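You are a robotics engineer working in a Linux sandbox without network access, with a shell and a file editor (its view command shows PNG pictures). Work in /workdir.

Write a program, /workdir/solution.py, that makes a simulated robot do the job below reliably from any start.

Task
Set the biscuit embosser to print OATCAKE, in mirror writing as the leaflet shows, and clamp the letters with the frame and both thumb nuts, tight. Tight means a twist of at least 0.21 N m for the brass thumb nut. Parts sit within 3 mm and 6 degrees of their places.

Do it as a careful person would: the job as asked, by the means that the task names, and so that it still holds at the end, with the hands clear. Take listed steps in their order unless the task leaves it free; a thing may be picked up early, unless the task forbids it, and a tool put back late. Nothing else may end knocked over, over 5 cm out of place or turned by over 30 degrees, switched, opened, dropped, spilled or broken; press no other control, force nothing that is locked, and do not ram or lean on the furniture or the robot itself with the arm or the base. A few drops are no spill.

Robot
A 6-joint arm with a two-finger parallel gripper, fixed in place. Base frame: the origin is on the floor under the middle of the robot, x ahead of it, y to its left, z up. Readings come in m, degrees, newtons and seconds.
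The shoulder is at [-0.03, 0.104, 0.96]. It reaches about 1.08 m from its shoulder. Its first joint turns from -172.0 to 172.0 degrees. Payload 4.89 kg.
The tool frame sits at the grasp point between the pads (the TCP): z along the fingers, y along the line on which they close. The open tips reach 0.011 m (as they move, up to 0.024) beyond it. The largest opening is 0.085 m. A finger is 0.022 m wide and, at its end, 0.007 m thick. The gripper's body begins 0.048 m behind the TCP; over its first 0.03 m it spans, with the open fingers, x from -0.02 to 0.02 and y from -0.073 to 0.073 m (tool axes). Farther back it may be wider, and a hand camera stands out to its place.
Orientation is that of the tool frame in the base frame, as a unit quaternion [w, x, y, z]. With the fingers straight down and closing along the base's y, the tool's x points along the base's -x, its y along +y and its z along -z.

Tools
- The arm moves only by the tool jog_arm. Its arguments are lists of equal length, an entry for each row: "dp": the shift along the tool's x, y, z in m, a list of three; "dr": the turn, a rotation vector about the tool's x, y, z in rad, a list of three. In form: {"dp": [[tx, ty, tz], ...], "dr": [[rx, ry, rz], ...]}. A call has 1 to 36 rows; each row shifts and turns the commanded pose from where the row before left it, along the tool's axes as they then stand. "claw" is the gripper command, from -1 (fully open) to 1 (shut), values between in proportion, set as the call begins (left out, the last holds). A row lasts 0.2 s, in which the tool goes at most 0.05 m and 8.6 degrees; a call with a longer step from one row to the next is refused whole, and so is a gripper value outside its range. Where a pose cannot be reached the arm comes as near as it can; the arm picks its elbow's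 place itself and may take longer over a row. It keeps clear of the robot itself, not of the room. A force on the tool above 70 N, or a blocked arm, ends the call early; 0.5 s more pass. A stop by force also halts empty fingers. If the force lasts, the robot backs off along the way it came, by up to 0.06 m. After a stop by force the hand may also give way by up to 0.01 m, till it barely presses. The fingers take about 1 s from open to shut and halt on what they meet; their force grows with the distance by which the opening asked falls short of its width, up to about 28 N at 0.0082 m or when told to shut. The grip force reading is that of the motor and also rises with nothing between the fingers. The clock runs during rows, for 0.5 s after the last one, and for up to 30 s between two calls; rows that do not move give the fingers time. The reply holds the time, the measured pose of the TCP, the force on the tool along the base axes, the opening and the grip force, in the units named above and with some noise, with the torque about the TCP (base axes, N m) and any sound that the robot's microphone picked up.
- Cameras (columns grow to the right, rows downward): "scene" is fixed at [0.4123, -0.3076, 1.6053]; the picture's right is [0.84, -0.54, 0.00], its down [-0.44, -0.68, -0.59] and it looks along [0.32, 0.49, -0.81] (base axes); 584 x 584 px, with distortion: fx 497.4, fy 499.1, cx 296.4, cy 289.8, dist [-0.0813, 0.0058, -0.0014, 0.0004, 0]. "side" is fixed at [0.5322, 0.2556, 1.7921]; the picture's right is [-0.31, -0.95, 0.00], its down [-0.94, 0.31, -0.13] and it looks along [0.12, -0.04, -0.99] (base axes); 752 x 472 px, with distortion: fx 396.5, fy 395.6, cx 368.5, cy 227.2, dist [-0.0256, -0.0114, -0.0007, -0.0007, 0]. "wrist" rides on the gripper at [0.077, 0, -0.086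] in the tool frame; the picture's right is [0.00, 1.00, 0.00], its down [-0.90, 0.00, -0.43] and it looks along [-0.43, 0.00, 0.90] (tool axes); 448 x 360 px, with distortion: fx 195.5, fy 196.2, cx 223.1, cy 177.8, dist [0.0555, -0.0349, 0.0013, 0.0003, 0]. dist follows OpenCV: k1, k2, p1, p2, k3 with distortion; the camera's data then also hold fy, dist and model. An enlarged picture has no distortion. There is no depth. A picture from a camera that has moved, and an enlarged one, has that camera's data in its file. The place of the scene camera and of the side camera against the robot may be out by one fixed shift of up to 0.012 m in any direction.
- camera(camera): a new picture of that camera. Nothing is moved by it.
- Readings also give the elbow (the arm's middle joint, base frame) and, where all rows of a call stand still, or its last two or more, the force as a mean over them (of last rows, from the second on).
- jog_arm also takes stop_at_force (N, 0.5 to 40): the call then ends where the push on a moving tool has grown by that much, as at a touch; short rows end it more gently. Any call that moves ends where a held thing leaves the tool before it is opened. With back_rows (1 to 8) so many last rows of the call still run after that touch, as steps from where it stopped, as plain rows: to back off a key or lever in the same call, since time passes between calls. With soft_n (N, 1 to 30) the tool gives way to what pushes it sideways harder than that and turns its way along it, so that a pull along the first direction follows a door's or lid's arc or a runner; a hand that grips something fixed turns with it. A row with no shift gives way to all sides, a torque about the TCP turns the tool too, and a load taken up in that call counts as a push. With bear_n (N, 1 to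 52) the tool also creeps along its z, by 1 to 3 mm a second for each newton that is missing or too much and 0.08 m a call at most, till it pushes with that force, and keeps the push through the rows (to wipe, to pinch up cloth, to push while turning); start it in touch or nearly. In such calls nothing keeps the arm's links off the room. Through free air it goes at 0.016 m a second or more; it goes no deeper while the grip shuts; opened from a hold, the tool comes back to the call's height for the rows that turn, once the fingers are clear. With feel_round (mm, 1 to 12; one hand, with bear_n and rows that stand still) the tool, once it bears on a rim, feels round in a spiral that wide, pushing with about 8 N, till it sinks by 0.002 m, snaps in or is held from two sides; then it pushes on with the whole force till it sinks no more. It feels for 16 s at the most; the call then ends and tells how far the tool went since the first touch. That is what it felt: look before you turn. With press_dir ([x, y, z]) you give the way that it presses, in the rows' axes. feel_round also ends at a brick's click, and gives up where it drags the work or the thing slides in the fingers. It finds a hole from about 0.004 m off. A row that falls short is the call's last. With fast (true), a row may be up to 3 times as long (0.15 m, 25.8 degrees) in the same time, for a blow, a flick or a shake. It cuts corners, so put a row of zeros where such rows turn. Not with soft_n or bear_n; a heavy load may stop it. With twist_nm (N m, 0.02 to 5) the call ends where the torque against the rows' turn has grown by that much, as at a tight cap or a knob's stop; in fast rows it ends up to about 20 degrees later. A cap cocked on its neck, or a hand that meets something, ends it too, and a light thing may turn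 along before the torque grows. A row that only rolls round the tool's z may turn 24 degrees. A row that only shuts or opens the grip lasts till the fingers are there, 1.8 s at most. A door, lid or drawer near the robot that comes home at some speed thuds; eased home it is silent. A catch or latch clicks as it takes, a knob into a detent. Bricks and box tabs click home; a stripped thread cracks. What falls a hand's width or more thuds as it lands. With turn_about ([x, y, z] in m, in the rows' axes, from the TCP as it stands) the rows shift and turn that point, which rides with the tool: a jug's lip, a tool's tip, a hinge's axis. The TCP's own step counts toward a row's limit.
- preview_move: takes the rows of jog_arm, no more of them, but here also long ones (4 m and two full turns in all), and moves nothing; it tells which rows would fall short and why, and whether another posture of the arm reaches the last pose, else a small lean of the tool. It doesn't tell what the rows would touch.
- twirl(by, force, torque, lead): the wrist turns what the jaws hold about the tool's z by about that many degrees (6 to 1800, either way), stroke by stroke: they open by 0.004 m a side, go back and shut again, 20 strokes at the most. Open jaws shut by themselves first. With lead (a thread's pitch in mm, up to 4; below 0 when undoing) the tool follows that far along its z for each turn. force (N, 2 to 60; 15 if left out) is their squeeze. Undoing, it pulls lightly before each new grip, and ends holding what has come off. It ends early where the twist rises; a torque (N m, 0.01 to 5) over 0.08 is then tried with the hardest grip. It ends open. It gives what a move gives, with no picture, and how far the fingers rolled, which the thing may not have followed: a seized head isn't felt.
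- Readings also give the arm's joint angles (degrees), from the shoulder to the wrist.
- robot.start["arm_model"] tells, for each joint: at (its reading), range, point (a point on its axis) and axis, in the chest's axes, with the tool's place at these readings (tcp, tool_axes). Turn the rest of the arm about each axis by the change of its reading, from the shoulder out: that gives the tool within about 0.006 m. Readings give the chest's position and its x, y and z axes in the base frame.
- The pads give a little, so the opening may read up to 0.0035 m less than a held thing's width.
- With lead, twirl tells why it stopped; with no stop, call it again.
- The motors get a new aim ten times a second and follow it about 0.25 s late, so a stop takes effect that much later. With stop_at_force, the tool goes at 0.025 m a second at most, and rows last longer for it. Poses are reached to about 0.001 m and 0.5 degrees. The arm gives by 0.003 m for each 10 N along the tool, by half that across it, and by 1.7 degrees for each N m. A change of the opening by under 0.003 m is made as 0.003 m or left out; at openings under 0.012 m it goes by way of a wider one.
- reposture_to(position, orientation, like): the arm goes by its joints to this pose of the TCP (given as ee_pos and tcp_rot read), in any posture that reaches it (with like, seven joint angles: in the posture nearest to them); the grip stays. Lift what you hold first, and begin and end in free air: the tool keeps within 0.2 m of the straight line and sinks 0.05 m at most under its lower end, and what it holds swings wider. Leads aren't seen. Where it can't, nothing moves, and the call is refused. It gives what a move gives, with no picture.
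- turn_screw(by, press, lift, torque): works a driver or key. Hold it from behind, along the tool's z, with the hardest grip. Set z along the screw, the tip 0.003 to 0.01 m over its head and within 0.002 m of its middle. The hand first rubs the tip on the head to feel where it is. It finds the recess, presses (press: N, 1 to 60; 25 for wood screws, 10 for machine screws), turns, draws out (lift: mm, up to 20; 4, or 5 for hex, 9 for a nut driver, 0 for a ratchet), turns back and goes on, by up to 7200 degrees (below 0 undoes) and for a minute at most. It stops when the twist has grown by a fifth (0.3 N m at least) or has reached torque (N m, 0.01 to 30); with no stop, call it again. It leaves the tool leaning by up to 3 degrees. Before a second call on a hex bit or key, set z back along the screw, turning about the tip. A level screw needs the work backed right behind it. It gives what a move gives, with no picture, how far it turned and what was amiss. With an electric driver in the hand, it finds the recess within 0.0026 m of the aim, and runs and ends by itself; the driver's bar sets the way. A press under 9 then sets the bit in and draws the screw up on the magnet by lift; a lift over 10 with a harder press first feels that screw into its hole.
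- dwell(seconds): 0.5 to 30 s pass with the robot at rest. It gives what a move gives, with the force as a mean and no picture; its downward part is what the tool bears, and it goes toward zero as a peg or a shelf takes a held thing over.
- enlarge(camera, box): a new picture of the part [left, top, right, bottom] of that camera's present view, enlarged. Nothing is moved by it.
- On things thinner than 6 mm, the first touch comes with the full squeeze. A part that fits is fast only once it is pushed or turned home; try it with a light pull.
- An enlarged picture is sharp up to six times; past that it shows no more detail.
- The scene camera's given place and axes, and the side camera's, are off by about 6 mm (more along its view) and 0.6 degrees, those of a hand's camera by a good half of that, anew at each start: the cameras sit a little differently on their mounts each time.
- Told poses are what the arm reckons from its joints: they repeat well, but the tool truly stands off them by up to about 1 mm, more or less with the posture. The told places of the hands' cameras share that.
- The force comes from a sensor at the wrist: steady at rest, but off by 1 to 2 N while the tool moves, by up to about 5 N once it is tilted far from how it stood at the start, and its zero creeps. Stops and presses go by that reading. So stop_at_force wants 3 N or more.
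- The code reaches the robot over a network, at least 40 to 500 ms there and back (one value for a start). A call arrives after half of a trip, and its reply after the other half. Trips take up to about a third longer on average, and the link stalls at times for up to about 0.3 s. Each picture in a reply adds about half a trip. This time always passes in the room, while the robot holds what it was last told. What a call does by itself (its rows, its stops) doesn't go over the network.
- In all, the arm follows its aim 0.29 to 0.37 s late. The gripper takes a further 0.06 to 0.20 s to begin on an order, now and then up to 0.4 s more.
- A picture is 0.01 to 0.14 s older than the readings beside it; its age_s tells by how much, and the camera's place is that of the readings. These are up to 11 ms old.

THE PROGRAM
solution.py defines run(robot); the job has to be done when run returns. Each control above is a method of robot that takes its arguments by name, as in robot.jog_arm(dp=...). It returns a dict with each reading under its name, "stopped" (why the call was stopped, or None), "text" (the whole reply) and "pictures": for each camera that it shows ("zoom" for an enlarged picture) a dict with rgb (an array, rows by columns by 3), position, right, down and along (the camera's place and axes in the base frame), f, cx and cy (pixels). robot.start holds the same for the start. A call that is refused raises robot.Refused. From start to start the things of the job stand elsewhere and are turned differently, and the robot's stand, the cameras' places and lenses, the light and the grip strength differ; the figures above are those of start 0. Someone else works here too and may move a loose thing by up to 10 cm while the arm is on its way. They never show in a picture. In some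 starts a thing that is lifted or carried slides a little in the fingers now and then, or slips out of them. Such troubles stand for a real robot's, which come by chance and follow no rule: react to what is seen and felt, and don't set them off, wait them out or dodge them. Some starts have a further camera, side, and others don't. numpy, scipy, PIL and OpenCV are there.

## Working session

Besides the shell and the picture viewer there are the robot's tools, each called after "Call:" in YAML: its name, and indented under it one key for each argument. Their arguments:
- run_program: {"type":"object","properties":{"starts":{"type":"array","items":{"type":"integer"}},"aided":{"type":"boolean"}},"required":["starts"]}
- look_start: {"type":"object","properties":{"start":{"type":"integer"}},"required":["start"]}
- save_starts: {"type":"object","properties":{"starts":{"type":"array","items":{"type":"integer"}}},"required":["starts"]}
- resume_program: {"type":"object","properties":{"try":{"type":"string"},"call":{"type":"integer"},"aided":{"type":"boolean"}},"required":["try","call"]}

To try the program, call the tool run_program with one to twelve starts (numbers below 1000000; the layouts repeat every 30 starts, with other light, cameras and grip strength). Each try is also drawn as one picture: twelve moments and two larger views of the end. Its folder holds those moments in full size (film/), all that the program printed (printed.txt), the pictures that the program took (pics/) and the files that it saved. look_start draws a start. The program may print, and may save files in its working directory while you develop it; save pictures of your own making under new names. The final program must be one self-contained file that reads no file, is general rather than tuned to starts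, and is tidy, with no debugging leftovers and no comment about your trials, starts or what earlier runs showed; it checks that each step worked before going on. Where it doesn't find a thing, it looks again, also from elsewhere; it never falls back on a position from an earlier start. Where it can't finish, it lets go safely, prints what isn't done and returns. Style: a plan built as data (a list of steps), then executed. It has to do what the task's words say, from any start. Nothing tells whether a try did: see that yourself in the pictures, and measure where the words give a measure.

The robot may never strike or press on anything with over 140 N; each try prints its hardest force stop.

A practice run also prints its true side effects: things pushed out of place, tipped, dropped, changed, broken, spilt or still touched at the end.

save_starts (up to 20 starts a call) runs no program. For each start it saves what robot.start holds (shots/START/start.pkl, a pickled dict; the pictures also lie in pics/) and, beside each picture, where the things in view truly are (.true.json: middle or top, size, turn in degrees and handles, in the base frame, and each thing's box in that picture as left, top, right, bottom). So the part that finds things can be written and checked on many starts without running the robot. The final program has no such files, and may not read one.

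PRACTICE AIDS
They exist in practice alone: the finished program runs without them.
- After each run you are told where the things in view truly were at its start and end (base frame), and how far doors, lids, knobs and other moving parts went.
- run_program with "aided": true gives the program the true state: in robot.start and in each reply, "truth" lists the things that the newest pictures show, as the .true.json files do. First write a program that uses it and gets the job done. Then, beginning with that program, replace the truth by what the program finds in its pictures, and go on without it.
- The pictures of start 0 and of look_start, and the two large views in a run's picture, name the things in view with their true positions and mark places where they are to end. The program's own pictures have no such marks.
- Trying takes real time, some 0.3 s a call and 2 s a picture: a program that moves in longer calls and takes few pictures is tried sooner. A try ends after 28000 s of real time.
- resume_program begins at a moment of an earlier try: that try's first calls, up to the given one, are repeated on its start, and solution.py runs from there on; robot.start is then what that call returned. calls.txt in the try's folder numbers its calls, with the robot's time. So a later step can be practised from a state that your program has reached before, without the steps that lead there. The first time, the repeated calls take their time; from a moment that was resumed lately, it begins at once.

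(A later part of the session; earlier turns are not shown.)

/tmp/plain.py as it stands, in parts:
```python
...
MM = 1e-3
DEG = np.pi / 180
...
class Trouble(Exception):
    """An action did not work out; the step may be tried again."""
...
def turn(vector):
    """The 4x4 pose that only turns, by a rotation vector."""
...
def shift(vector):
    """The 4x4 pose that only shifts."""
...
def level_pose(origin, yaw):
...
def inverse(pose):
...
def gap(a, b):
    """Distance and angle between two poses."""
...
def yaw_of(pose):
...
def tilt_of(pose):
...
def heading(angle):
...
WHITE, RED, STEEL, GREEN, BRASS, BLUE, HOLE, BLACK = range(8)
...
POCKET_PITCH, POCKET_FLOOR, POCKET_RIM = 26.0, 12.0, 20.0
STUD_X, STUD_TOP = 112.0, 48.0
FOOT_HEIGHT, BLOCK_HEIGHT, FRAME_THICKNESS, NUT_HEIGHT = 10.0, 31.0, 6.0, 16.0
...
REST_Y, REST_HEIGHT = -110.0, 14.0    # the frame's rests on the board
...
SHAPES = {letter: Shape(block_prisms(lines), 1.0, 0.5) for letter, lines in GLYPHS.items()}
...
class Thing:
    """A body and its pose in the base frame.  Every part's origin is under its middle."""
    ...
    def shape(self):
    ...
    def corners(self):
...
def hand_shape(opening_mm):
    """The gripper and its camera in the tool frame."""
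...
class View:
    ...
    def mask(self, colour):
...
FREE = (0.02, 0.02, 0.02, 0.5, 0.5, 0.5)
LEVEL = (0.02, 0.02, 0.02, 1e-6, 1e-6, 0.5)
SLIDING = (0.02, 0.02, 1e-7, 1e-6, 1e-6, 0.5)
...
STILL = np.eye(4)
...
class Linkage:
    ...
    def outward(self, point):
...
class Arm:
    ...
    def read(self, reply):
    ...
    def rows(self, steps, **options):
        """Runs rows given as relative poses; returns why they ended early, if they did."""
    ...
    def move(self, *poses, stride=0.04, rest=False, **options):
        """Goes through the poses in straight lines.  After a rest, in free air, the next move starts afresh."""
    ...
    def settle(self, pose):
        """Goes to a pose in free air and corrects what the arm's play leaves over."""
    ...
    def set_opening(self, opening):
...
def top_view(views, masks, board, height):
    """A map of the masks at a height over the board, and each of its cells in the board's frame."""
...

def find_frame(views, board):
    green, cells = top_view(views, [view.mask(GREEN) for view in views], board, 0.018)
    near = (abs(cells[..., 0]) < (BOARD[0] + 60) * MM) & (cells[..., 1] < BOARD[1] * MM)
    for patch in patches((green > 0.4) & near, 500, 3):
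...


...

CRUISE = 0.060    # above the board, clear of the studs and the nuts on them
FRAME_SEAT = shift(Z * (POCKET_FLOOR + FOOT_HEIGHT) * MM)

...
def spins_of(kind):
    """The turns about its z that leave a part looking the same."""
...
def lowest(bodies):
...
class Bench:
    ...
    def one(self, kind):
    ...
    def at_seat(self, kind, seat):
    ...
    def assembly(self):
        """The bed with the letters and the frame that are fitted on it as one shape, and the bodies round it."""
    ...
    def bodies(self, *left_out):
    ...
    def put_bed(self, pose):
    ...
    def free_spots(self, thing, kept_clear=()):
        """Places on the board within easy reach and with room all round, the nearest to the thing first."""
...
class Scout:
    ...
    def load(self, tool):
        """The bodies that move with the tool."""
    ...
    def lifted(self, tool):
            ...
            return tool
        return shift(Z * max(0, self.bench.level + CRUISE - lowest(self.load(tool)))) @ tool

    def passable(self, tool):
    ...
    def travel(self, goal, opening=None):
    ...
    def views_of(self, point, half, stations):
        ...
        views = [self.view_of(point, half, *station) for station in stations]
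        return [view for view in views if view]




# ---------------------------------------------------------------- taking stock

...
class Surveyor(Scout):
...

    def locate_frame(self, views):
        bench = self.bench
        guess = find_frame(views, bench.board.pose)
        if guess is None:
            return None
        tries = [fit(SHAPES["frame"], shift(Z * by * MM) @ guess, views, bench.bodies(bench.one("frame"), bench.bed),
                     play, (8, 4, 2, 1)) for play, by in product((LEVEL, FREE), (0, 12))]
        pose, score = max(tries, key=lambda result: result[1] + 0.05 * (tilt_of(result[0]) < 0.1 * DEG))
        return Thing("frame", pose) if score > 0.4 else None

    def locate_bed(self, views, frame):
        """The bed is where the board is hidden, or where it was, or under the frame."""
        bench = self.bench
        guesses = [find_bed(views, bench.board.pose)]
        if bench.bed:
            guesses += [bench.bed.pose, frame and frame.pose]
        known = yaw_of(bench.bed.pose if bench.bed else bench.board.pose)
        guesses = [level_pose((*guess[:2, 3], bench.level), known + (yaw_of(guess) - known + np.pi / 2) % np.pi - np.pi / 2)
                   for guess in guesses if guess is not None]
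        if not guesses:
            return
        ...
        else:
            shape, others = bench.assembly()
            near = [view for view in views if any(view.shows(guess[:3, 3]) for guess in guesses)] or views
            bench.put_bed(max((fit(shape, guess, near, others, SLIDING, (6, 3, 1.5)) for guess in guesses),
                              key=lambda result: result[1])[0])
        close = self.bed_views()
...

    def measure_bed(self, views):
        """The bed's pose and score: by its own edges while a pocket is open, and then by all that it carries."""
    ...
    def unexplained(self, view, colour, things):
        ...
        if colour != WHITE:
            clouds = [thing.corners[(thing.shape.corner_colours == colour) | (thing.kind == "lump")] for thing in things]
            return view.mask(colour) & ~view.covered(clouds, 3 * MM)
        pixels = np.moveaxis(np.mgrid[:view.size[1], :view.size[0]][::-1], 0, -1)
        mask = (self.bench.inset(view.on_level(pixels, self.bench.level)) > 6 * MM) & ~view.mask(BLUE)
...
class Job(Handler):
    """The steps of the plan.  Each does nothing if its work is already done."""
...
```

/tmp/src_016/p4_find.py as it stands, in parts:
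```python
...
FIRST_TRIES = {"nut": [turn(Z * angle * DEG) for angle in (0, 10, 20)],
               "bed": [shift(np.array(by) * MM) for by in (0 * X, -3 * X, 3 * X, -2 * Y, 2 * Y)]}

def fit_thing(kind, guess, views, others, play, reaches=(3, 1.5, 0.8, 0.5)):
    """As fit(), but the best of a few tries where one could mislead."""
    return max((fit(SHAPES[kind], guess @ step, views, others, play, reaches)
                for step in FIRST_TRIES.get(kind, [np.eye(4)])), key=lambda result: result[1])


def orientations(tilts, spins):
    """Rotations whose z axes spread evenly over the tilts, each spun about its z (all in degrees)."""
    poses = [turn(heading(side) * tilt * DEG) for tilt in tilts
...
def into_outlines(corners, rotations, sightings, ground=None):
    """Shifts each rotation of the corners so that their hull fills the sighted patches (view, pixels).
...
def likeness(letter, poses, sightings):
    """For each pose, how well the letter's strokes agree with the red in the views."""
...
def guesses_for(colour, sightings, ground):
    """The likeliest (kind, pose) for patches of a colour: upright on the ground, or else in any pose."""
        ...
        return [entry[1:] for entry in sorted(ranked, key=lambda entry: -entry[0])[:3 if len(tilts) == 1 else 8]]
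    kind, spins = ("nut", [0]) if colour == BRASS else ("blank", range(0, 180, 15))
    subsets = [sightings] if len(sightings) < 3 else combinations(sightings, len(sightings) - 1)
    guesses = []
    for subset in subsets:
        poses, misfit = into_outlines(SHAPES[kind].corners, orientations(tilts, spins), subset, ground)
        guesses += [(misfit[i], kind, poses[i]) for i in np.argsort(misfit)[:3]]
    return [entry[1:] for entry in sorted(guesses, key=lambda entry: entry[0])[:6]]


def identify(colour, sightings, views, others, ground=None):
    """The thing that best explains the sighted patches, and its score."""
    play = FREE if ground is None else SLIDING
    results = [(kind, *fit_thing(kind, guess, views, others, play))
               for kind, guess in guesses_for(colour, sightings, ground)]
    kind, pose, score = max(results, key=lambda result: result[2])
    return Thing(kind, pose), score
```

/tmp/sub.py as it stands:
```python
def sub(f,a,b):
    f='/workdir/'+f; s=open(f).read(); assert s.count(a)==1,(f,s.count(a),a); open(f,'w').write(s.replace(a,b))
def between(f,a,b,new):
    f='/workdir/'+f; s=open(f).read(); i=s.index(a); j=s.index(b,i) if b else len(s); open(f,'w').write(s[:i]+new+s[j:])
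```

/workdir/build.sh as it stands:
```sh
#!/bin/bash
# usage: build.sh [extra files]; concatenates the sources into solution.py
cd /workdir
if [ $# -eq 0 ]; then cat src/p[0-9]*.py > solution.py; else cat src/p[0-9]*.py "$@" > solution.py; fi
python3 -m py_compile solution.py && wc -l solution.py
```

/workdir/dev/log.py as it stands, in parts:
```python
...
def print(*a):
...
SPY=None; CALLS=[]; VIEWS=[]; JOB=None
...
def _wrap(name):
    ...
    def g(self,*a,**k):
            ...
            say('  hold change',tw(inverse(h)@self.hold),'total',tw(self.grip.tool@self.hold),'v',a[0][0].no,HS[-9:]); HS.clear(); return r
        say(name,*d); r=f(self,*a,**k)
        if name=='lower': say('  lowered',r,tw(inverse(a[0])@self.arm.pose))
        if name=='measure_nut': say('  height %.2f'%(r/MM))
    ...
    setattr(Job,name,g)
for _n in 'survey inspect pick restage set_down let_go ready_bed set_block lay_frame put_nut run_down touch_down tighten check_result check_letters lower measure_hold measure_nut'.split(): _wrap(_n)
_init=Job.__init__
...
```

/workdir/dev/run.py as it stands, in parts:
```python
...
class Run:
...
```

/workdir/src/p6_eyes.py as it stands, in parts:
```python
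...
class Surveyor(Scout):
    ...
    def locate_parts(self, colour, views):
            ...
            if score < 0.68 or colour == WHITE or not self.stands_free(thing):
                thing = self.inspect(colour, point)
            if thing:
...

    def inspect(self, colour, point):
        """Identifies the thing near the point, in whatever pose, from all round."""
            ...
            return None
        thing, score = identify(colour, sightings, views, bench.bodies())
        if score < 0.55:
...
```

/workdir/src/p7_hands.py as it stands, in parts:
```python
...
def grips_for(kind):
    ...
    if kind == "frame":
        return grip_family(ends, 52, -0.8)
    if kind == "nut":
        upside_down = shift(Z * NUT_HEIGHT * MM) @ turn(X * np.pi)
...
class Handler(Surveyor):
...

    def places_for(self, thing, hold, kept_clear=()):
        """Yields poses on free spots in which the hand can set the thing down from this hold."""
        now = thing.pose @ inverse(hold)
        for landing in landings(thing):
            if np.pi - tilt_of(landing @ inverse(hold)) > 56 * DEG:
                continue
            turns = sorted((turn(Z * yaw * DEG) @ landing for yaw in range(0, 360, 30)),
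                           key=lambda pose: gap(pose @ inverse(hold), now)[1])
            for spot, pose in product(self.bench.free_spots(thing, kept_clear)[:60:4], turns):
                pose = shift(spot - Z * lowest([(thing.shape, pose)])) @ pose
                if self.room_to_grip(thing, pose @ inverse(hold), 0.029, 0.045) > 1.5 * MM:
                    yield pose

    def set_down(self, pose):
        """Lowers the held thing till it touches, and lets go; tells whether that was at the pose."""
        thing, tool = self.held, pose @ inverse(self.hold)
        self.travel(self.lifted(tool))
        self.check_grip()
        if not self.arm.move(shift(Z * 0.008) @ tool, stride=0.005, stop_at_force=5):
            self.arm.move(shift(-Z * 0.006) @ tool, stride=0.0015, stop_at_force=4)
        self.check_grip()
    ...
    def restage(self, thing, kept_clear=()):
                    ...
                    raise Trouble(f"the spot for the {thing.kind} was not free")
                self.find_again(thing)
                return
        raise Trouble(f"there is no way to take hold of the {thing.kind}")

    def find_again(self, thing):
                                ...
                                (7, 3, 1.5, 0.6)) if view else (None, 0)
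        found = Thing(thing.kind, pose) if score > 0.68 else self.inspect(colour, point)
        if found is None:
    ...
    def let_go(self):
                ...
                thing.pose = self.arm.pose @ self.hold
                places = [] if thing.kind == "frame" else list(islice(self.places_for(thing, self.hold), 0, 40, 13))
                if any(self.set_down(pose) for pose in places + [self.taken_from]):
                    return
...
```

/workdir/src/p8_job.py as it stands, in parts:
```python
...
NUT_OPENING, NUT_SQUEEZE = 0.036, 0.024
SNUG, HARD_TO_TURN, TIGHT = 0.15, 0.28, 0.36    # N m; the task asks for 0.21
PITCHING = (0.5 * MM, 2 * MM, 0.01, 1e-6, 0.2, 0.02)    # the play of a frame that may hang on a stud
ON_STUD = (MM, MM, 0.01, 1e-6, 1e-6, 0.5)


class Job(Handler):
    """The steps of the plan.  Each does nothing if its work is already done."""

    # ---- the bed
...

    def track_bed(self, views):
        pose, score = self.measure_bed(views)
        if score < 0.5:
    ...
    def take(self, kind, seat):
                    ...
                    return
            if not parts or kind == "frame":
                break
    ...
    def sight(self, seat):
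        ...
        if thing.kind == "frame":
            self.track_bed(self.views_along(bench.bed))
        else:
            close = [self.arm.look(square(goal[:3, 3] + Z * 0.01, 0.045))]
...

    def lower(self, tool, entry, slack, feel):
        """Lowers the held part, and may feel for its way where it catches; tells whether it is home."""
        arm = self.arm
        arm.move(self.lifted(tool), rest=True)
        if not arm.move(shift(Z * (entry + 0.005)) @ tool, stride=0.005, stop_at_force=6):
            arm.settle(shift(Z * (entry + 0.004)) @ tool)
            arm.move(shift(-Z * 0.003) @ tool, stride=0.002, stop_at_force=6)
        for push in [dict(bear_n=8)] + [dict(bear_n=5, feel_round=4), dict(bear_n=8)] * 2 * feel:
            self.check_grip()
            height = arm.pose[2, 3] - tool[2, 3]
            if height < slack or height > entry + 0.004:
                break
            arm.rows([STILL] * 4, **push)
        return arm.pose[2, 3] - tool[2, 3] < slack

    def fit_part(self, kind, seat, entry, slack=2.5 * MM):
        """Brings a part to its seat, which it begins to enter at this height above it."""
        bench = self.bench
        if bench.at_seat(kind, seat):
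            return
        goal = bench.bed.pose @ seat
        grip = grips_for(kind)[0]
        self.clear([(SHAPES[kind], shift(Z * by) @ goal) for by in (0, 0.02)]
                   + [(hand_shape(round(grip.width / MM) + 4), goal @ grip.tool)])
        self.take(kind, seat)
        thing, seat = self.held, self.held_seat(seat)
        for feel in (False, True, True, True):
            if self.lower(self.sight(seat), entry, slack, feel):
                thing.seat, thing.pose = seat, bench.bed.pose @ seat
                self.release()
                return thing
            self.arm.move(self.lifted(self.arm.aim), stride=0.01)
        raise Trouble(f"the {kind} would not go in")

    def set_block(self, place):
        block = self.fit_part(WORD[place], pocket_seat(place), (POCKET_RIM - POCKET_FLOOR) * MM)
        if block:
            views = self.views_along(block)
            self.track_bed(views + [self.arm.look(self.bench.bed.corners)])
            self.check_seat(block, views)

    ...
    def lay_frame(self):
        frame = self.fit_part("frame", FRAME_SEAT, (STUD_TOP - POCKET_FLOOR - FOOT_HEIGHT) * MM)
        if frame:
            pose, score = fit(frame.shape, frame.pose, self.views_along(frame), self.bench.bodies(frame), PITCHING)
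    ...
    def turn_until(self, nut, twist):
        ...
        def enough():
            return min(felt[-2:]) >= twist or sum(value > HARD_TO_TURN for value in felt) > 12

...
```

View /workdir/dev/a.png

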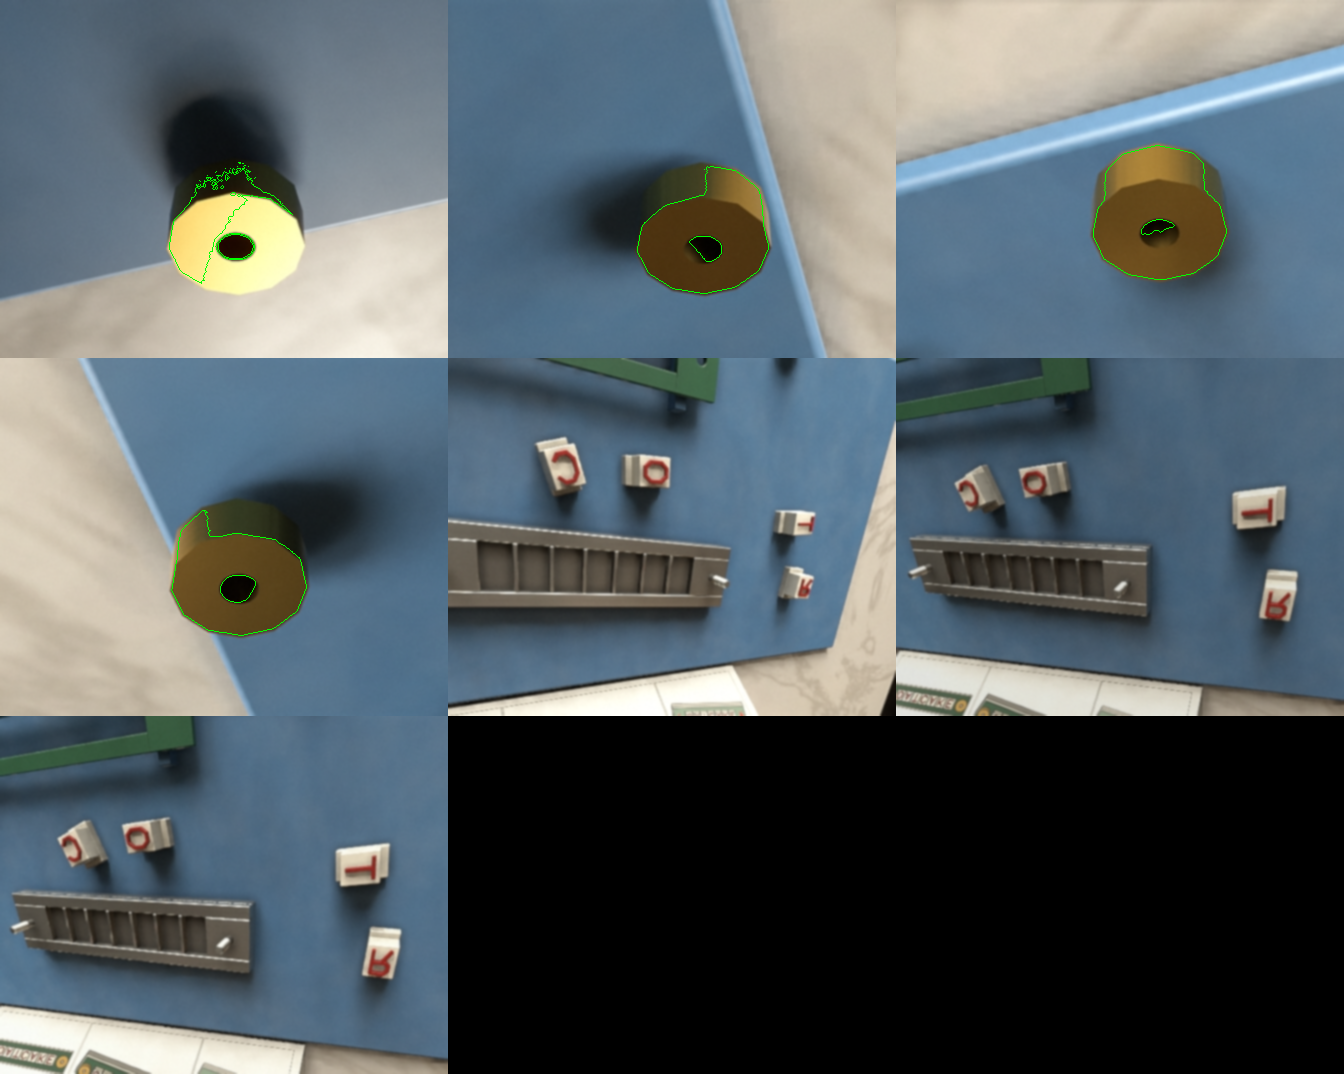

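```bash
cd /workdir; cat > /tmp/e1.py <<'E'
exec(open('/tmp/sub.py').read())
between('src/p4_find.py','def fit_thing(','def orientations','''def fit_thing(kind, guess, views, others, play, reaches=(3, 1.5, 0.8, 0.5)):
    """As fit(), but the best of a few tries where one could mislead; the first has the benefit of the doubt."""
    results = [fit(SHAPES[kind], guess @ step, views, others, play, reaches)
               for step in FIRST_TRIES.get(kind, [np.eye(4)])]
    return max(results, key=lambda result: result[1] + 0.04 * (result is results[0]))


''')
between('src/p4_find.py','    kind, spins = ("nut", [0])','# ---- END' if 0 else None,'''    kind, spins = ("nut", [0]) if colour == BRASS else ("blank", range(0, 180, 15))
    subsets = [sightings] if len(sightings) < 3 else list(combinations(sightings, len(sightings) - 1))
    guesses = []
    for band in [tilts] if len(tilts) == 1 else (tilts[:2], tilts[2:-2], tilts[-2:]):
        tries = [into_outlines(SHAPES[kind].corners, orientations(band, spins), subset, ground) for subset in subsets]
        poses, misfits = map(np.concatenate, zip(*tries))
        guesses += [(kind, pose) for pose in poses[np.argsort(misfits)[:4]]]
    return guesses


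def identify(colour, sightings, views, others, ground=None, hints=()):
    """The thing that best explains the sighted patches, and its score."""
    def merit(result):
        kind, pose, score = result
        return score + (likeness(kind, pose[None], sightings)[0] if colour == RED else 0)

    play = FREE if ground is None else SLIDING
    guesses = guesses_for(colour, sightings, ground) + [(hint.kind, hint.pose) for hint in hints]
    kind, pose, score = max(((kind, *fit_thing(kind, guess, views, others, play)) for kind, guess in guesses),
                            key=merit)
    return Thing(kind, pose), score


''')
sub('src/p6_eyes.py','thing = self.inspect(colour, point)','thing = self.inspect(colour, point, thing)')
sub('src/p6_eyes.py','def inspect(self, colour, point):','def inspect(self, colour, point, hint):')
sub('src/p6_eyes.py','identify(colour, sightings, views, bench.bodies())','identify(colour, sightings, views, bench.bodies(), hints=[hint])')
sub('src/p7_hands.py','self.inspect(colour, point)','self.inspect(colour, point, thing)')
E
python3 /tmp/e1.py; cd dev; python3 s75.py | head -14; cat > s76.py <<'E'
from run import *
R=Run('022_start76')
k,g,p,V,O=R.fit(21)
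for st in FIRST_TRIES['bed']:
    q,s=fit(SHAPES['bed'],g@st,V,O,SLIDING,(2.5,1.2,.6)); print(tw(st),tw(inverse(g)@q),'%.2f'%s)
save(R.pics(21,scale=1.5)+R.pics(21,'guess',scale=1.5))
E
python3 s76.py
```

```text
4 [5301, 11157, 13510, 10983]
[631.07 310.11 750.82] yaw 0.00 tilt 0.00 -> [631.74 310.22 749.89] yaw 15.32 tilt 0.37 0.9094983099148582
[633.29 308.87 751.15] yaw 0.87 tilt 15.00 -> [631.74 310.22 749.89] yaw 15.29 tilt 0.37 0.9089910397826624
[633.27 311.41 751.15] yaw -0.87 tilt 15.00 -> [631.76 310.21 749.9 ] yaw -7.74 tilt 0.27 0.8918659536092612
[630.98 312.67 751.25] yaw 0.00 tilt 15.00 -> [631.73 310.22 749.9 ] yaw -11.98 tilt 0.33 0.9514276180293296
[623.57 310.41 768.6 ] yaw 180.00 tilt 135.00 -> [623.89 310.2  768.92] yaw -177.14 tilt 137.29 0.18917725774669142
[635.94 309.51 752.28] yaw 1.24 tilt 30.00 -> [637.89 310.12 751.71] yaw 2.55 tilt 36.22 0.2419269938321635
[637.48 307.3  754.15] yaw 7.86 tilt 45.00 -> [638.76 307.92 753.83] yaw 2.19 tilt 47.19 0.2750352206897287
[624.02 312.81 768.72] yaw 127.14 tilt 135.00 -> [624.56 312.59 768.2 ] yaw 134.64 tilt 135.14 0.22749385023643642
[631.07 310.11 771.82] yaw 0.00 tilt 180.00 -> [631.89 310.2  770.86] yaw -14.70 tilt 179.56 0.5409109963718414
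[628.59 311.59 771.44] yaw 119.13 tilt 165.00 -> [631.88 310.2  770.85] yaw 105.25 tilt 179.57 0.5485977123014724
[628.57 308.7  771.41] yaw -119.13 tilt 165.00 -> [631.89 310.19 770.85] yaw -134.82 tilt 179.56 0.5385510288696915
[631.01 307.28 771.46] yaw -0.00 tilt 165.00 -> [631.9  310.19 770.86] yaw -9.58 tilt 179.48 0.5533318771615015
(25, 29, 30) [50, 281, 128]
[0. 0. 0. 0. 0. 0.] [-0.42  0.46 -0.    0.    0.   -0.16] 0.74
[-3. -0. -0.  0.  0.  0.] [-2.92  0.47 -0.    0.    0.   -0.15] 0.63
[3. 0. 0. 0. 0. 0.] [ 3.33  0.45 -0.    0.    0.   -0.17] 0.75
[-0. -2. -0.  0.  0.  0.] [-0.42  0.47 -0.    0.    0.   -0.2 ] 0.73
[0. 2. 0. 0. 0. 0.] [-0.42  0.46 -0.    0.    0.   -0.16] 0.74
```

View /workdir/dev/a.png

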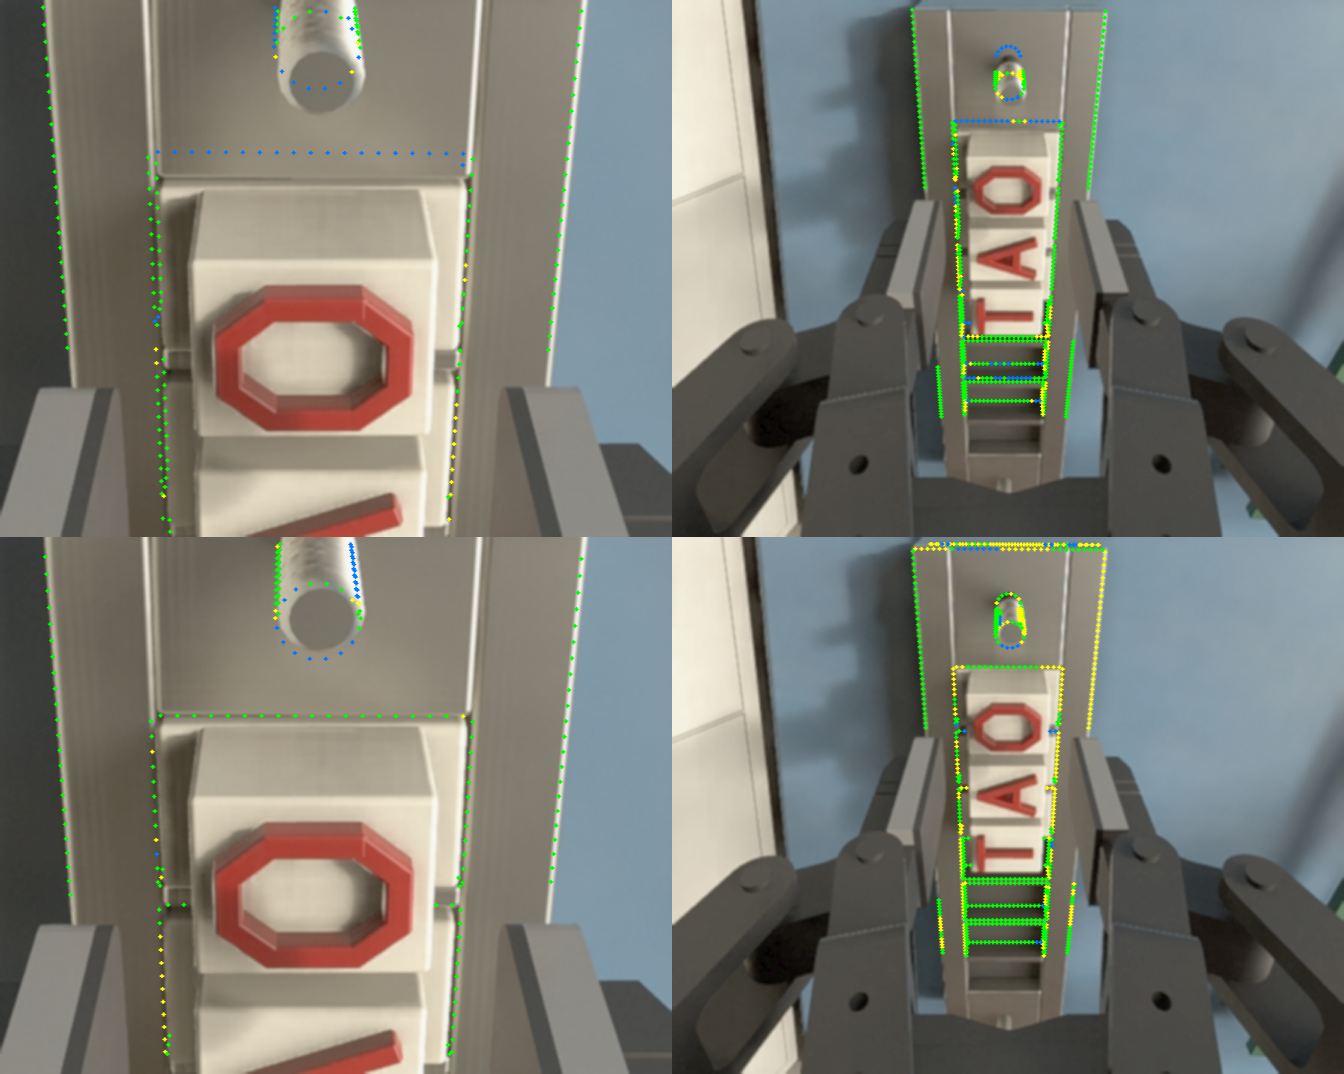

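```bash
cd /workdir; sed -i 's/result\[1\] + 0.04 \* (result is results\[0\])/result[1] + 0.05 * (result is results[0])/' src/p4_find.py; cat runs/023_start81/printed.txt | cut -c1-170 | head -80; tail -40 solution.py
```

```text
offset 0 0 0 [0.61 0.07 1.8 ] [ 0.03 -0.08 -0.01]
   [-0.11 -0.18  3.9   0.  ] [-0.7  0.2 -0.1] [-0.01  0.11 -0.02]
   [ 0.09 -0.18  5.5   0.  ] [-0.5  0.2 -0.1] [-0.03  0.04 -0.03]
   [ 0.1  -0.18  5.9   0.  ] [-0.3  0.3 -0.1] [ 0.    0.02 -0.03]
   [ 0.   -0.07  7.3   0.  ] [-0.5 -0.1  0.1] [-0.06  0.06 -0.02]
   [ 0.01 -0.07  7.7   0.  ] [-0.7  0.1  0. ] [-0.    0.09 -0.  ]
   [ 0.01 -0.06  9.5   0.  ] [-0.6  0.6 -0.3] [ 0.04  0.07 -0.02]
   [ 0.01 -0.06  9.9   0.  ] [-0.7  0.4 -0.2] [ 0.02  0.07 -0.02]
offset 0 -1 0 [-0.08  0.22  2.2 ] [ 0.03  0.01 -0.02]
   [ 0.36 -0.71  3.6   0.08] [ 0.2  1.  -2.4] [ 0.02 -0.25  0.05]
offset 0 1 0 [0.33 0.39 1.9 ] [ 0.06 -0.05 -0.02]
   [0.05 0.62 4.1  0.  ] [-0.3  0.   0. ] [ 0.    0.04 -0.  ]
   [0.48 1.09 5.09 0.  ] [-0.2 -0.6 -0.1] [-0.08  0.05  0.02]
   [0.67 0.88 5.8  0.  ] [-0.3 -0.5 -0.1] [-0.07  0.05  0.02]
   [0.59 1.19 7.09 0.  ] [-0.4 -0.7 -0.2] [-0.09  0.08  0.02]
   [0.46 0.71 8.3  0.  ] [-0.7 -0.6 -0.3] [-0.07  0.13  0.02]
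   [0.58 1.   8.99 0.  ] [-0.4 -0.7 -0.2] [-0.09  0.08  0.02]
   [ 0.46  0.62 10.4   0.  ] [-0.4 -0.1 -0.4] [-0.01  0.07  0.02]
offset 1 0 0 [-0.18  0.32  2.2 ] [ 0.06  0.03 -0.  ]
   [1.31 0.03 4.3  0.  ] [ 0.5 -0.2 -0.3] [-0.02 -0.05 -0.01]
   [ 1.1  -0.15  5.2   0.  ] [ 0.5 -0.  -0.3] [-0.01 -0.06 -0.01]
   [1.32 0.14 6.   0.  ] [ 0.5  0.3 -0.2] [ 0.01 -0.08 -0.02]
   [1.22 0.05 7.2  0.  ] [ 0.1  0.1 -0.1] [-0.01 -0.02 -0.02]
   [1.12 0.06 7.9  0.  ] [ 0.2 -0.  -0.3] [-0.03 -0.04 -0.02]
   [1.13 0.16 9.4  0.  ] [ 0.1  0.1 -0.2] [-0.02  0.   -0.03]
   [1.13 0.17 9.9  0.  ] [-0.  -0.1 -0.5] [-0.05  0.   -0.03]
offset -1 0 0 [0.23 0.4  2.4 ] [ 0.07 -0.04 -0.02]
   [-0.11 -0.18  4.1  -0.08] [ 0.2  0.1 -1.8] [-0.08 -0.02 -0.06]
   [-0.2  -0.07  4.8   0.  ] [-0.  -0.2 -0.5] [-0.1   0.02 -0.03]
   [-0.1  -0.17  6.3   0.  ] [ 0.2 -0.4 -0.8] [-0.13 -0.02 -0.04]
   [-0.19  0.04  7.    0.  ] [ 0.3 -0.3 -0.6] [-0.09 -0.03 -0.02]
   [-0.19  0.05  8.3   0.  ] [ 0.2 -0.4 -0.6] [-0.1  -0.01 -0.02]
   [-0.19  0.05  8.7   0.  ] [ 0.1 -0.4 -0.5] [-0.1  -0.   -0.01]
   [-0.4  -0.13 10.4   0.  ] [-0.2 -0.4 -0.3] [-0.1   0.06 -0.01]
offset 0 0 0.5 [-0.1   0.01  1.8 ] [ 0.01  0.01 -0.  ]
   [ 0.67 -0.53  3.4   0.57] [-0.3  0.1 -1.9] [-0.   -0.21 -0.01]
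offset 0 0 -0.5 [0.21 0.1  2.2 ] [ 0.01 -0.04 -0.01]
   [ 0.46 -0.62  3.1  -0.49] [-0.3  0.1 -2.7] [ 0.04  0.29 -0.  ]
    """Distance and angle between two poses."""
    step = inverse(a) @ b
    return np.linalg.norm(step[:3, 3]), np.linalg.norm(rotation_vector(step))


def between(a, b, share):
    """The pose that lies this share of the straight way from a to b."""
    step = inverse(a) @ b
    return a @ shift(share * step[:3, 3]) @ turn(share * rotation_vector(step))


def yaw_of(pose):
    return np.arctan2(pose[1, 0], pose[0, 0])


def tilt_of(pose):
    return np.arccos(np.clip(pose[2, 2], -1, 1))


def heading(angle):
    return np.array([np.cos(angle), np.sin(angle), 0.0])


def run(robot):
    def pose(r):
        p=shift(r['ee_pos']); p[:3,:3]=Rotation.from_quat(np.roll(r['tcp_rot'],-1)).as_matrix(); return p
    P0=pose(robot.start); aim=[P0]
    def go(T,still=3,**k):
        s=inverse(aim[0])@T; r=robot.jog_arm(dp=[s[:3,3].tolist()]+[[0,0,0]]*still,dr=[rotation_vector(s).tolist()]+[[0,0,0]]*still,**k); aim[0]=pose(r)if r['stopped'] else T
        R=P0[:3,:3].T; d=inverse(P0)@pose(r)
        return np.r_[d[:3,3]*1e3,rotation_vector(d)[2]/DEG],R@r['wrist_force'],R@r['ft_torque']
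    np.set_printoptions(suppress=True,precision=2,linewidth=200)
    for dx,dy,dyaw in [(0,0,0),(0,-1,0),(0,1,0),(1,0,0),(-1,0,0),(0,0,0.5),(0,0,-0.5)]:
        B=P0@shift([dx*MM,dy*MM,0])@turn(Z*dyaw*DEG)
        _,F0,T0=go(B,5); print('offset',dx,dy,dyaw,F0,T0)
        for z in (3,4,5,6,7,8,9,10):
            d,F,T=go(B@shift(Z*z*MM))
            if z>3: print('  ',d,np.round(F-F0,1),T-T0)
            if abs((T-T0)[1])>0.13: break
        go(B)
```

```bash
cd /workdir; cat > /tmp/e2.py <<'E'
exec(open('/tmp/sub.py').read())
# --- finding a fallen frame
sub('src/p4_find.py','''def find_frame(views, board):
    green, cells = top_view(views, [view.mask(GREEN) for view in views], board, 0.018)
''','''def find_frame(views, board, height=REST_HEIGHT):
    """A level guess at the frame's pose, if it lies about this high (mm) over the board."""
    green, cells = top_view(views, [view.mask(GREEN) for view in views], board, (height + FRAME_THICKNESS) * MM)
''')
between('src/p6_eyes.py','    def locate_frame(','    def locate_bed(','''    def locate_frame(self, views):
        """The frame lies on its rests or its seat, unless it has fallen; then it may also lean."""
        bench, best, found = self.bench, 0.4, None
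        others = bench.bodies(bench.one("frame"), bench.bed)
        for height in (REST_HEIGHT, 25, 3, 42):
            guess = find_frame(views, bench.board.pose, height)
            for play, roll in [] if guess is None else [(LEVEL, 0), (FREE, 0), (FREE, -32), (FREE, 32)]:
                pose, score = fit(SHAPES["frame"], guess @ turn(X * roll * DEG), views, others, play, (10, 5, 2, 1))
                score += 0.05 * (play is LEVEL)
                if score > best:
                    best, found = score, Thing("frame", pose)
            if best > 0.85:
                break
        return found

''')
sub('src/p6_eyes.py','''        guesses = [level_pose((*guess[:2, 3], bench.level), known + (yaw_of(guess) - known + np.pi / 2) % np.pi - np.pi / 2)
                   for guess in guesses if guess is not None]
''','''        guesses = [level_pose((*guess[:2, 3], bench.level), known + np.arctan(np.tan(yaw_of(guess) - known)))
                   for guess in guesses if guess is not None]
''')
sub('src/p6_eyes.py','''        return [view for view in views if view]




''','''        return [view for view in views if view]


''')
sub('src/p6_eyes.py','''            clouds = [thing.corners[(thing.shape.corner_colours == colour) | (thing.kind == "lump")] for thing in things]
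''','''            clouds = [thing.corners[(thing.shape.corner_colours == colour) | (thing.kind == "lump")]
                      for thing in things]
''')
sub('src/p6_eyes.py','''        shape, others = bench.assembly()
        return fit(shape, bench.bed.pose, views, others, SLIDING, reaches)
''','''        shape, others = bench.assembly()
        pose, score = fit(shape, bench.bed.pose, views, others, play, reaches)
        return level_pose((*pose[:2, 3], bench.bed.pose[2, 3]), yaw_of(pose)), score
''')
sub('src/p6_eyes.py','def measure_bed(self, views):','def measure_bed(self, views, play=SLIDING):')
sub('src/p6_eyes.py','''        return shift(Z * max(0, self.bench.level + CRUISE - lowest(self.load(tool)))) @ tool
''','''        sway = FRAME_SWAY if self.held and self.held.kind == "frame" else 0
        return shift(Z * max(0, self.bench.level + CRUISE + sway - lowest(self.load(tool)))) @ tool
''')
sub('src/p5_bench.py','''FRAME_SEAT =''','''FRAME_SWAY = 0.018    # more for the frame, whose ends may dip
FRAME_SEAT =''')
sub('src/p5_bench.py','CRUISE = 0.060    #','CRUISE = 0.060        #')
# --- grips
sub('src/p7_hands.py','''        return grip_family(ends, 52, -0.8)
''','''        rails = [shift(np.array([x, y, 0]) * MM) for x, y in product((0, -35, 35, -70, 70), (-20, 20))]
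        return (grip_family(ends, 52, -4.5) + grip_family(ends, 52, 1.2)
                + [grip for rail in rails for grip in grip_family(ends, 12, 1.2, base=rail, cost=1 + 9 * abs(rail[0, 3]))])
''')
between('src/p7_hands.py','    def places_for(','    def set_down(','''    def places_for(self, thing, hold, kept_clear=()):
        """Yields free places in which the hand can set the thing down from this hold; the frame's is its rests."""
        bench, now = self.bench, thing.pose @ inverse(hold)

        def nearest_first(poses):
            return sorted(poses, key=lambda pose: gap(pose @ inverse(hold), now)[1])

        if thing.kind == "frame":
            rests = bench.board.pose @ shift(np.array([0, REST_Y, REST_HEIGHT]) * MM)
            poses = nearest_first(rests @ spin for spin in spins_of("frame"))
        else:
            poses = (shift(spot - Z * lowest([(thing.shape, pose)])) @ pose for landing in landings(thing)
                     if np.pi - tilt_of(landing @ inverse(hold)) < 56 * DEG
                     for spot, pose in product(bench.free_spots(thing, kept_clear)[:60:4], nearest_first(
                         turn(Z * yaw * DEG) @ landing for yaw in range(0, 360, 30))))
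        for pose in poses:
            if self.room_to_grip(thing, pose @ inverse(hold), 0.029, 0.045) > 1.5 * MM:
                yield pose

''')
sub('src/p7_hands.py','''                self.find_again(thing)
                return
''','''                if thing.kind != "frame":
                    self.find_again(thing)
                return
''')
sub('src/p7_hands.py','''                places = [] if thing.kind == "frame" else list(islice(self.places_for(thing, self.hold), 0, 40, 13))
''','''                places = list(islice(self.places_for(thing, self.hold), 0, 40, 13))
''')
# --- job
sub('src/p8_job.py','0.15, 0.28, 0.36','0.15, 0.25, 0.36')
sub('src/p8_job.py','for value in felt) > 12','for value in felt) > 20')
sub('src/p8_job.py','''ON_STUD = (MM, MM, 0.01, 1e-6, 1e-6, 0.5)
''','''ON_STUD = (MM, MM, 0.01, 1e-6, 1e-6, 0.5)
CAUGHT = 2.6    # N; the frame bears on something if its push and its lever at a stud add up to more
# Where a frame that has caught is tried, in the bed's axes: first across the bed, then in two rings.
NUDGES = [radius * MM * heading(np.pi / 2 + 2 * np.pi * i / count)
          for radius, count in ((0, 1), (0.6, 2), (1.2, 6), (2.4, 10)) for i in range(count)]
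''')
sub('src/p8_job.py','''    def track_bed(self, views):
        pose, score = self.measure_bed(views)''','''    def track_bed(self, views, play=SLIDING):
        pose, score = self.measure_bed(views, play)''')
sub('src/p8_job.py','self.track_bed(self.views_along(bench.bed))\n        else','self.track_bed(self.views_along(bench.bed), LEVEL)\n        else')
sub('src/p8_job.py','if not parts or kind == "frame":','if not parts:')
between('src/p8_job.py','    def lower(','    def set_block(','''    def lower(self, tool, entry, slack, feel):
        """Lowers the held part, and may feel for its way where it catches; tells whether it is home."""
        arm, is_frame = self.arm, self.held.kind == "frame"
        arm.move(self.lifted(tool), rest=True)
        if not arm.move(shift(Z * (entry + 0.005)) @ tool, stride=0.005, stop_at_force=6):
            arm.settle(shift(Z * (entry + 0.004)) @ tool)
            if is_frame and not self.ease_down(np.arange(entry - 2 * MM, 11 * MM, -2 * MM) - entry - 0.004):
                return False
            arm.move(shift(-Z * (arm.aim - tool)[2, 3] - Z * 0.003) @ arm.aim, stride=0.002, stop_at_force=6)
        for push in [] if is_frame else [dict(bear_n=8)] + [dict(bear_n=5, feel_round=4), dict(bear_n=8)] * 2 * feel:
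            self.check_grip()
            height = arm.pose[2, 3] - tool[2, 3]
            if height < slack or height > entry + 0.004:
                break
            arm.rows([STILL] * 4, **push)
        self.check_grip()
        return arm.pose[2, 3] - tool[2, 3] < slack

    def ease_down(self, tool, heights):
        """Feels the frame down through these heights; one end that caught would swing it round in the pads."""
        arm, bed = self.arm, self.bench.bed.pose

        def felt():
            arm.rows([STILL] * 2)
            self.check_grip()
            return np.array([arm.force[2], arm.torque @ bed[:3, 1] / (STUD_X * MM)])

        zero = felt()
        for height in heights:
            for nudge in NUDGES:
                nudged = shift(bed[:3, :3] @ nudge) @ tool
                stopped = arm.move(shift(Z * height) @ nudged, stop_at_force=12)
                push, lever = felt() - zero
                if not stopped and push + abs(lever) < CAUGHT:
                    tool = nudged
                    break
            else:
                return None
        return tool

    def fit_part(self, kind, seat, entry, slack=2.5 * MM):
        """Brings a part to its seat, which it begins to enter at this height above it."""
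        bench = self.bench
        if bench.at_seat(kind, seat):
            return None
        goal = bench.bed.pose @ seat
        grip = grips_for(kind)[0]
        self.clear([(SHAPES[kind], shift(Z * by) @ goal) for by in (0, 0.02)]
                   + [(hand_shape(round(grip.width / MM) + 4), goal @ grip.tool)])
        self.take(kind, seat)
        thing, seat = self.held, self.held_seat(seat)
        for feel in (False, True, True, True):
            tool = self.sight(seat)
            if self.lower(tool, entry, slack, feel):
                thing.seat = seat
                bench.put_bed(shift((self.arm.pose - tool)[:3, 3] * (1, 1, 0)) @ bench.bed.pose)
                self.release()
                return thing
            self.arm.move(self.lifted(self.arm.aim), stride=0.01, rest=True)
        raise Trouble(f"the {kind} would not go in")

''')
sub('src/p8_job.py','''            if is_frame and not self.ease_down(np.arange(entry - 2 * MM, 11 * MM, -2 * MM) - entry - 0.004):
                return False
            arm.move(shift(-Z * (arm.aim - tool)[2, 3] - Z * 0.003) @ arm.aim, stride=0.002, stop_at_force=6)
''','''            if is_frame:
                tool = self.ease_down(tool, np.arange(entry - 2 * MM, 11 * MM, -2 * MM))
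                if tool is None:
                    return False
            arm.move(shift(-Z * 0.003) @ tool, stride=0.002, stop_at_force=6)
''')
sub('src/p8_job.py','(STUD_TOP - POCKET_FLOOR - FOOT_HEIGHT) * MM)\n','(STUD_TOP - POCKET_FLOOR - FOOT_HEIGHT) * MM, 6.5 * MM)\n')
E
python3 /tmp/e2.py; cat src/p[0-9]*.py > /tmp/plain.py; python3 dev/names.py /tmp/plain.py; grep -n "def rows" -A14 src/p3_arm.py
```

```text
undefined set()
unused ['run']
unknown attrs set()
long lines [1282]
80:    def rows(self, steps, **options):
81-        """Runs rows given as relative poses; returns why they ended early, if they did."""
82-        for first in range(0, len(steps), 36):
83-            dp, dr = np.hsplit(np.array([twist_of(step) for step in steps[first:first + 36]]), 2)
84-            reply = self.read(self.robot.jog_arm(dp=dp.tolist(), dr=dr.tolist(), **options))
85-            if reply["stopped"] or "bear_n" in options:
86-                self.aim = self.pose
87-                return reply["stopped"]
88-            for row in zip(dp, dr):
89-                self.aim = self.aim @ shift(row[0]) @ turn(row[1])
90-        return None
91-
92-    def move(self, *poses, stride=0.04, rest=False, **options):
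93-        """Goes through the poses in straight lines.  After a rest, in free air, the next move starts afresh."""
94-        way = [self.aim]
```

```bash
cd /workdir; cat > /tmp/e3.py <<'E'
exec(open('/tmp/sub.py').read())
between('src/p8_job.py','    def lower(','    def fit_part(','''    def hover(self, tool, entry):
        """Comes down to a little above where the held part begins to enter; tells whether the way was free."""
        self.arm.move(self.lifted(tool), rest=True)
        if self.arm.move(shift(Z * (entry + 0.005)) @ tool, stride=0.005, stop_at_force=6):
            return False
        self.arm.settle(shift(Z * (entry + 0.004)) @ tool)
        return True

    def lower(self, tool, slack, feel):
        """Lowers a block or a nut, and may feel round for its way where it catches."""
        arm = self.arm
        arm.move(shift(-Z * 0.003) @ tool, stride=0.002, stop_at_force=6)
        for push in [dict(bear_n=8)] + [dict(bear_n=5, feel_round=4), dict(bear_n=8)] * 2 * feel:
            self.check_grip()
            if arm.pose[2, 3] - tool[2, 3] < slack:
                return
            arm.rows([STILL] * 4, **push)

    def ease_down(self, tool, entry):
        """Feels the frame past the studs and the blocks in small steps, as a caught end soon swings it in the pads."""
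        arm, bed = self.arm, self.bench.bed.pose

        def felt():
            arm.rows([STILL] * 2)
            self.check_grip()
            return np.array([arm.force[2], arm.torque @ bed[:3, 1] / (STUD_X * MM)])

        zero = felt()
        for height in np.arange(entry - 2 * MM, 11 * MM, -2 * MM):
            for nudged in [shift(bed[:3, :3] @ nudge) @ tool for nudge in NUDGES]:
                stopped = arm.move(shift(Z * height) @ nudged, stop_at_force=12)
                push, lever = felt() - zero
                if not stopped and push + abs(lever) < CAUGHT:
                    tool = nudged
                    break
            else:
                return
        arm.move(shift(-Z * 0.003) @ tool, stride=0.002, stop_at_force=6)

''')
sub('src/p8_job.py','''            if self.lower(tool, entry, slack, feel):
                thing.seat = seat
                bench.put_bed(shift((self.arm.pose - tool)[:3, 3] * (1, 1, 0)) @ bench.bed.pose)
''','''            free = self.hover(tool, entry)
            if free and kind == "frame":
                self.ease_down(tool, entry)
            elif free:
                self.lower(tool, slack, feel)
            self.check_grip()
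            miss = (self.arm.pose - tool)[:3, 3]
            if miss[2] < slack:
                thing.seat = seat
                bench.put_bed(shift(miss * (1, 1, 0)) @ bench.bed.pose)
''')
sub('src/p7_hands.py','''        rails = [shift(np.array([x, y, 0]) * MM) for x, y in product((0, -35, 35, -70, 70), (-20, 20))]
        return (grip_family(ends, 52, -4.5) + grip_family(ends, 52, 1.2)
                + [grip for rail in rails for grip in grip_family(ends, 12, 1.2, base=rail, cost=1 + 9 * abs(rail[0, 3]))])
''','''        by_a_rail = [grip for x, y in product((0, -35, 35, -70, 70), (-20, 20))
                     for grip in grip_family(ends, 12, 1.2, base=shift((x * MM, y * MM, 0)), cost=1 + abs(x) / 100)]
        return grip_family(ends, 52, -4.5) + grip_family(ends, 52, 1.2) + by_a_rail
''')
sub('dev/log.py',"if name=='lower': say('  lowered',r,tw(inverse(a[0])@self.arm.pose))","""if name in('lower','ease_down'): say('  lowered',tw(inverse(a[0])@self.arm.pose))
        if name=='ease_down':
            B=self.bench.bed.pose[:3,:3].T; C=[c for c in CALLS[n0:] if c['name']=='jog_arm' and len(c['kw'])==2]
            for c in C[1:]: print('      probe',np.round(B@(np.array(c['ee_pos'])-a[0][:3,3])*1e3,1),np.round(B@np.subtract(c['wrist_force'],C[0]['wrist_force']),1),np.round(B@np.subtract(c['ft_torque'],C[0]['ft_torque']),2))""")
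sub('dev/log.py',"say(name,*d); r=f","n0=len(CALLS); say(name,*d); r=f")
sub('dev/log.py',"check_letters lower","check_letters ease_down lower")
E
python3 /tmp/e3.py; cat src/p[0-9]*.py > /tmp/plain.py; python3 dev/names.py /tmp/plain.py; ./build.sh dev/log.py
```

```text
undefined set()
unused ['run']
unknown attrs set()
long lines []
1965 solution.py
```

```bash
cd /workdir; cat > dev/drop.py <<'E'

# ======== DEV: drop the frame once, to practise the recovery
_sight=Job.sight; DROPPED=[]
def sight(self,seat):
    if self.held.kind=='frame' and not DROPPED:
        rng=np.random.default_rng(int(np.asarray(SPY.start['pictures']['wrist']['rgb'],np.int64).sum()))
        d=rng.choice([0.012,0.025,0.04,0.05,0.06,0.09]); yaw=rng.uniform(-8,8); DROPPED.append(d)
        self.travel(shift(-d*self.linkage.outward(self.bench.bed.middle))@self.lifted(self.bench.bed.pose@seat@turn(Z*yaw*DEG)@inverse(self.hold)))
        self.arm.set_opening(0.07); self.arm.set_opening(0.035)
        raise Trouble('DEV drop at %.3f yaw %.1f'%(d,yaw))
    return _sight(self,seat)
Job.sight=sight
E
./build.sh dev/log.py dev/drop.py
```

```text
1977 solution.py
```

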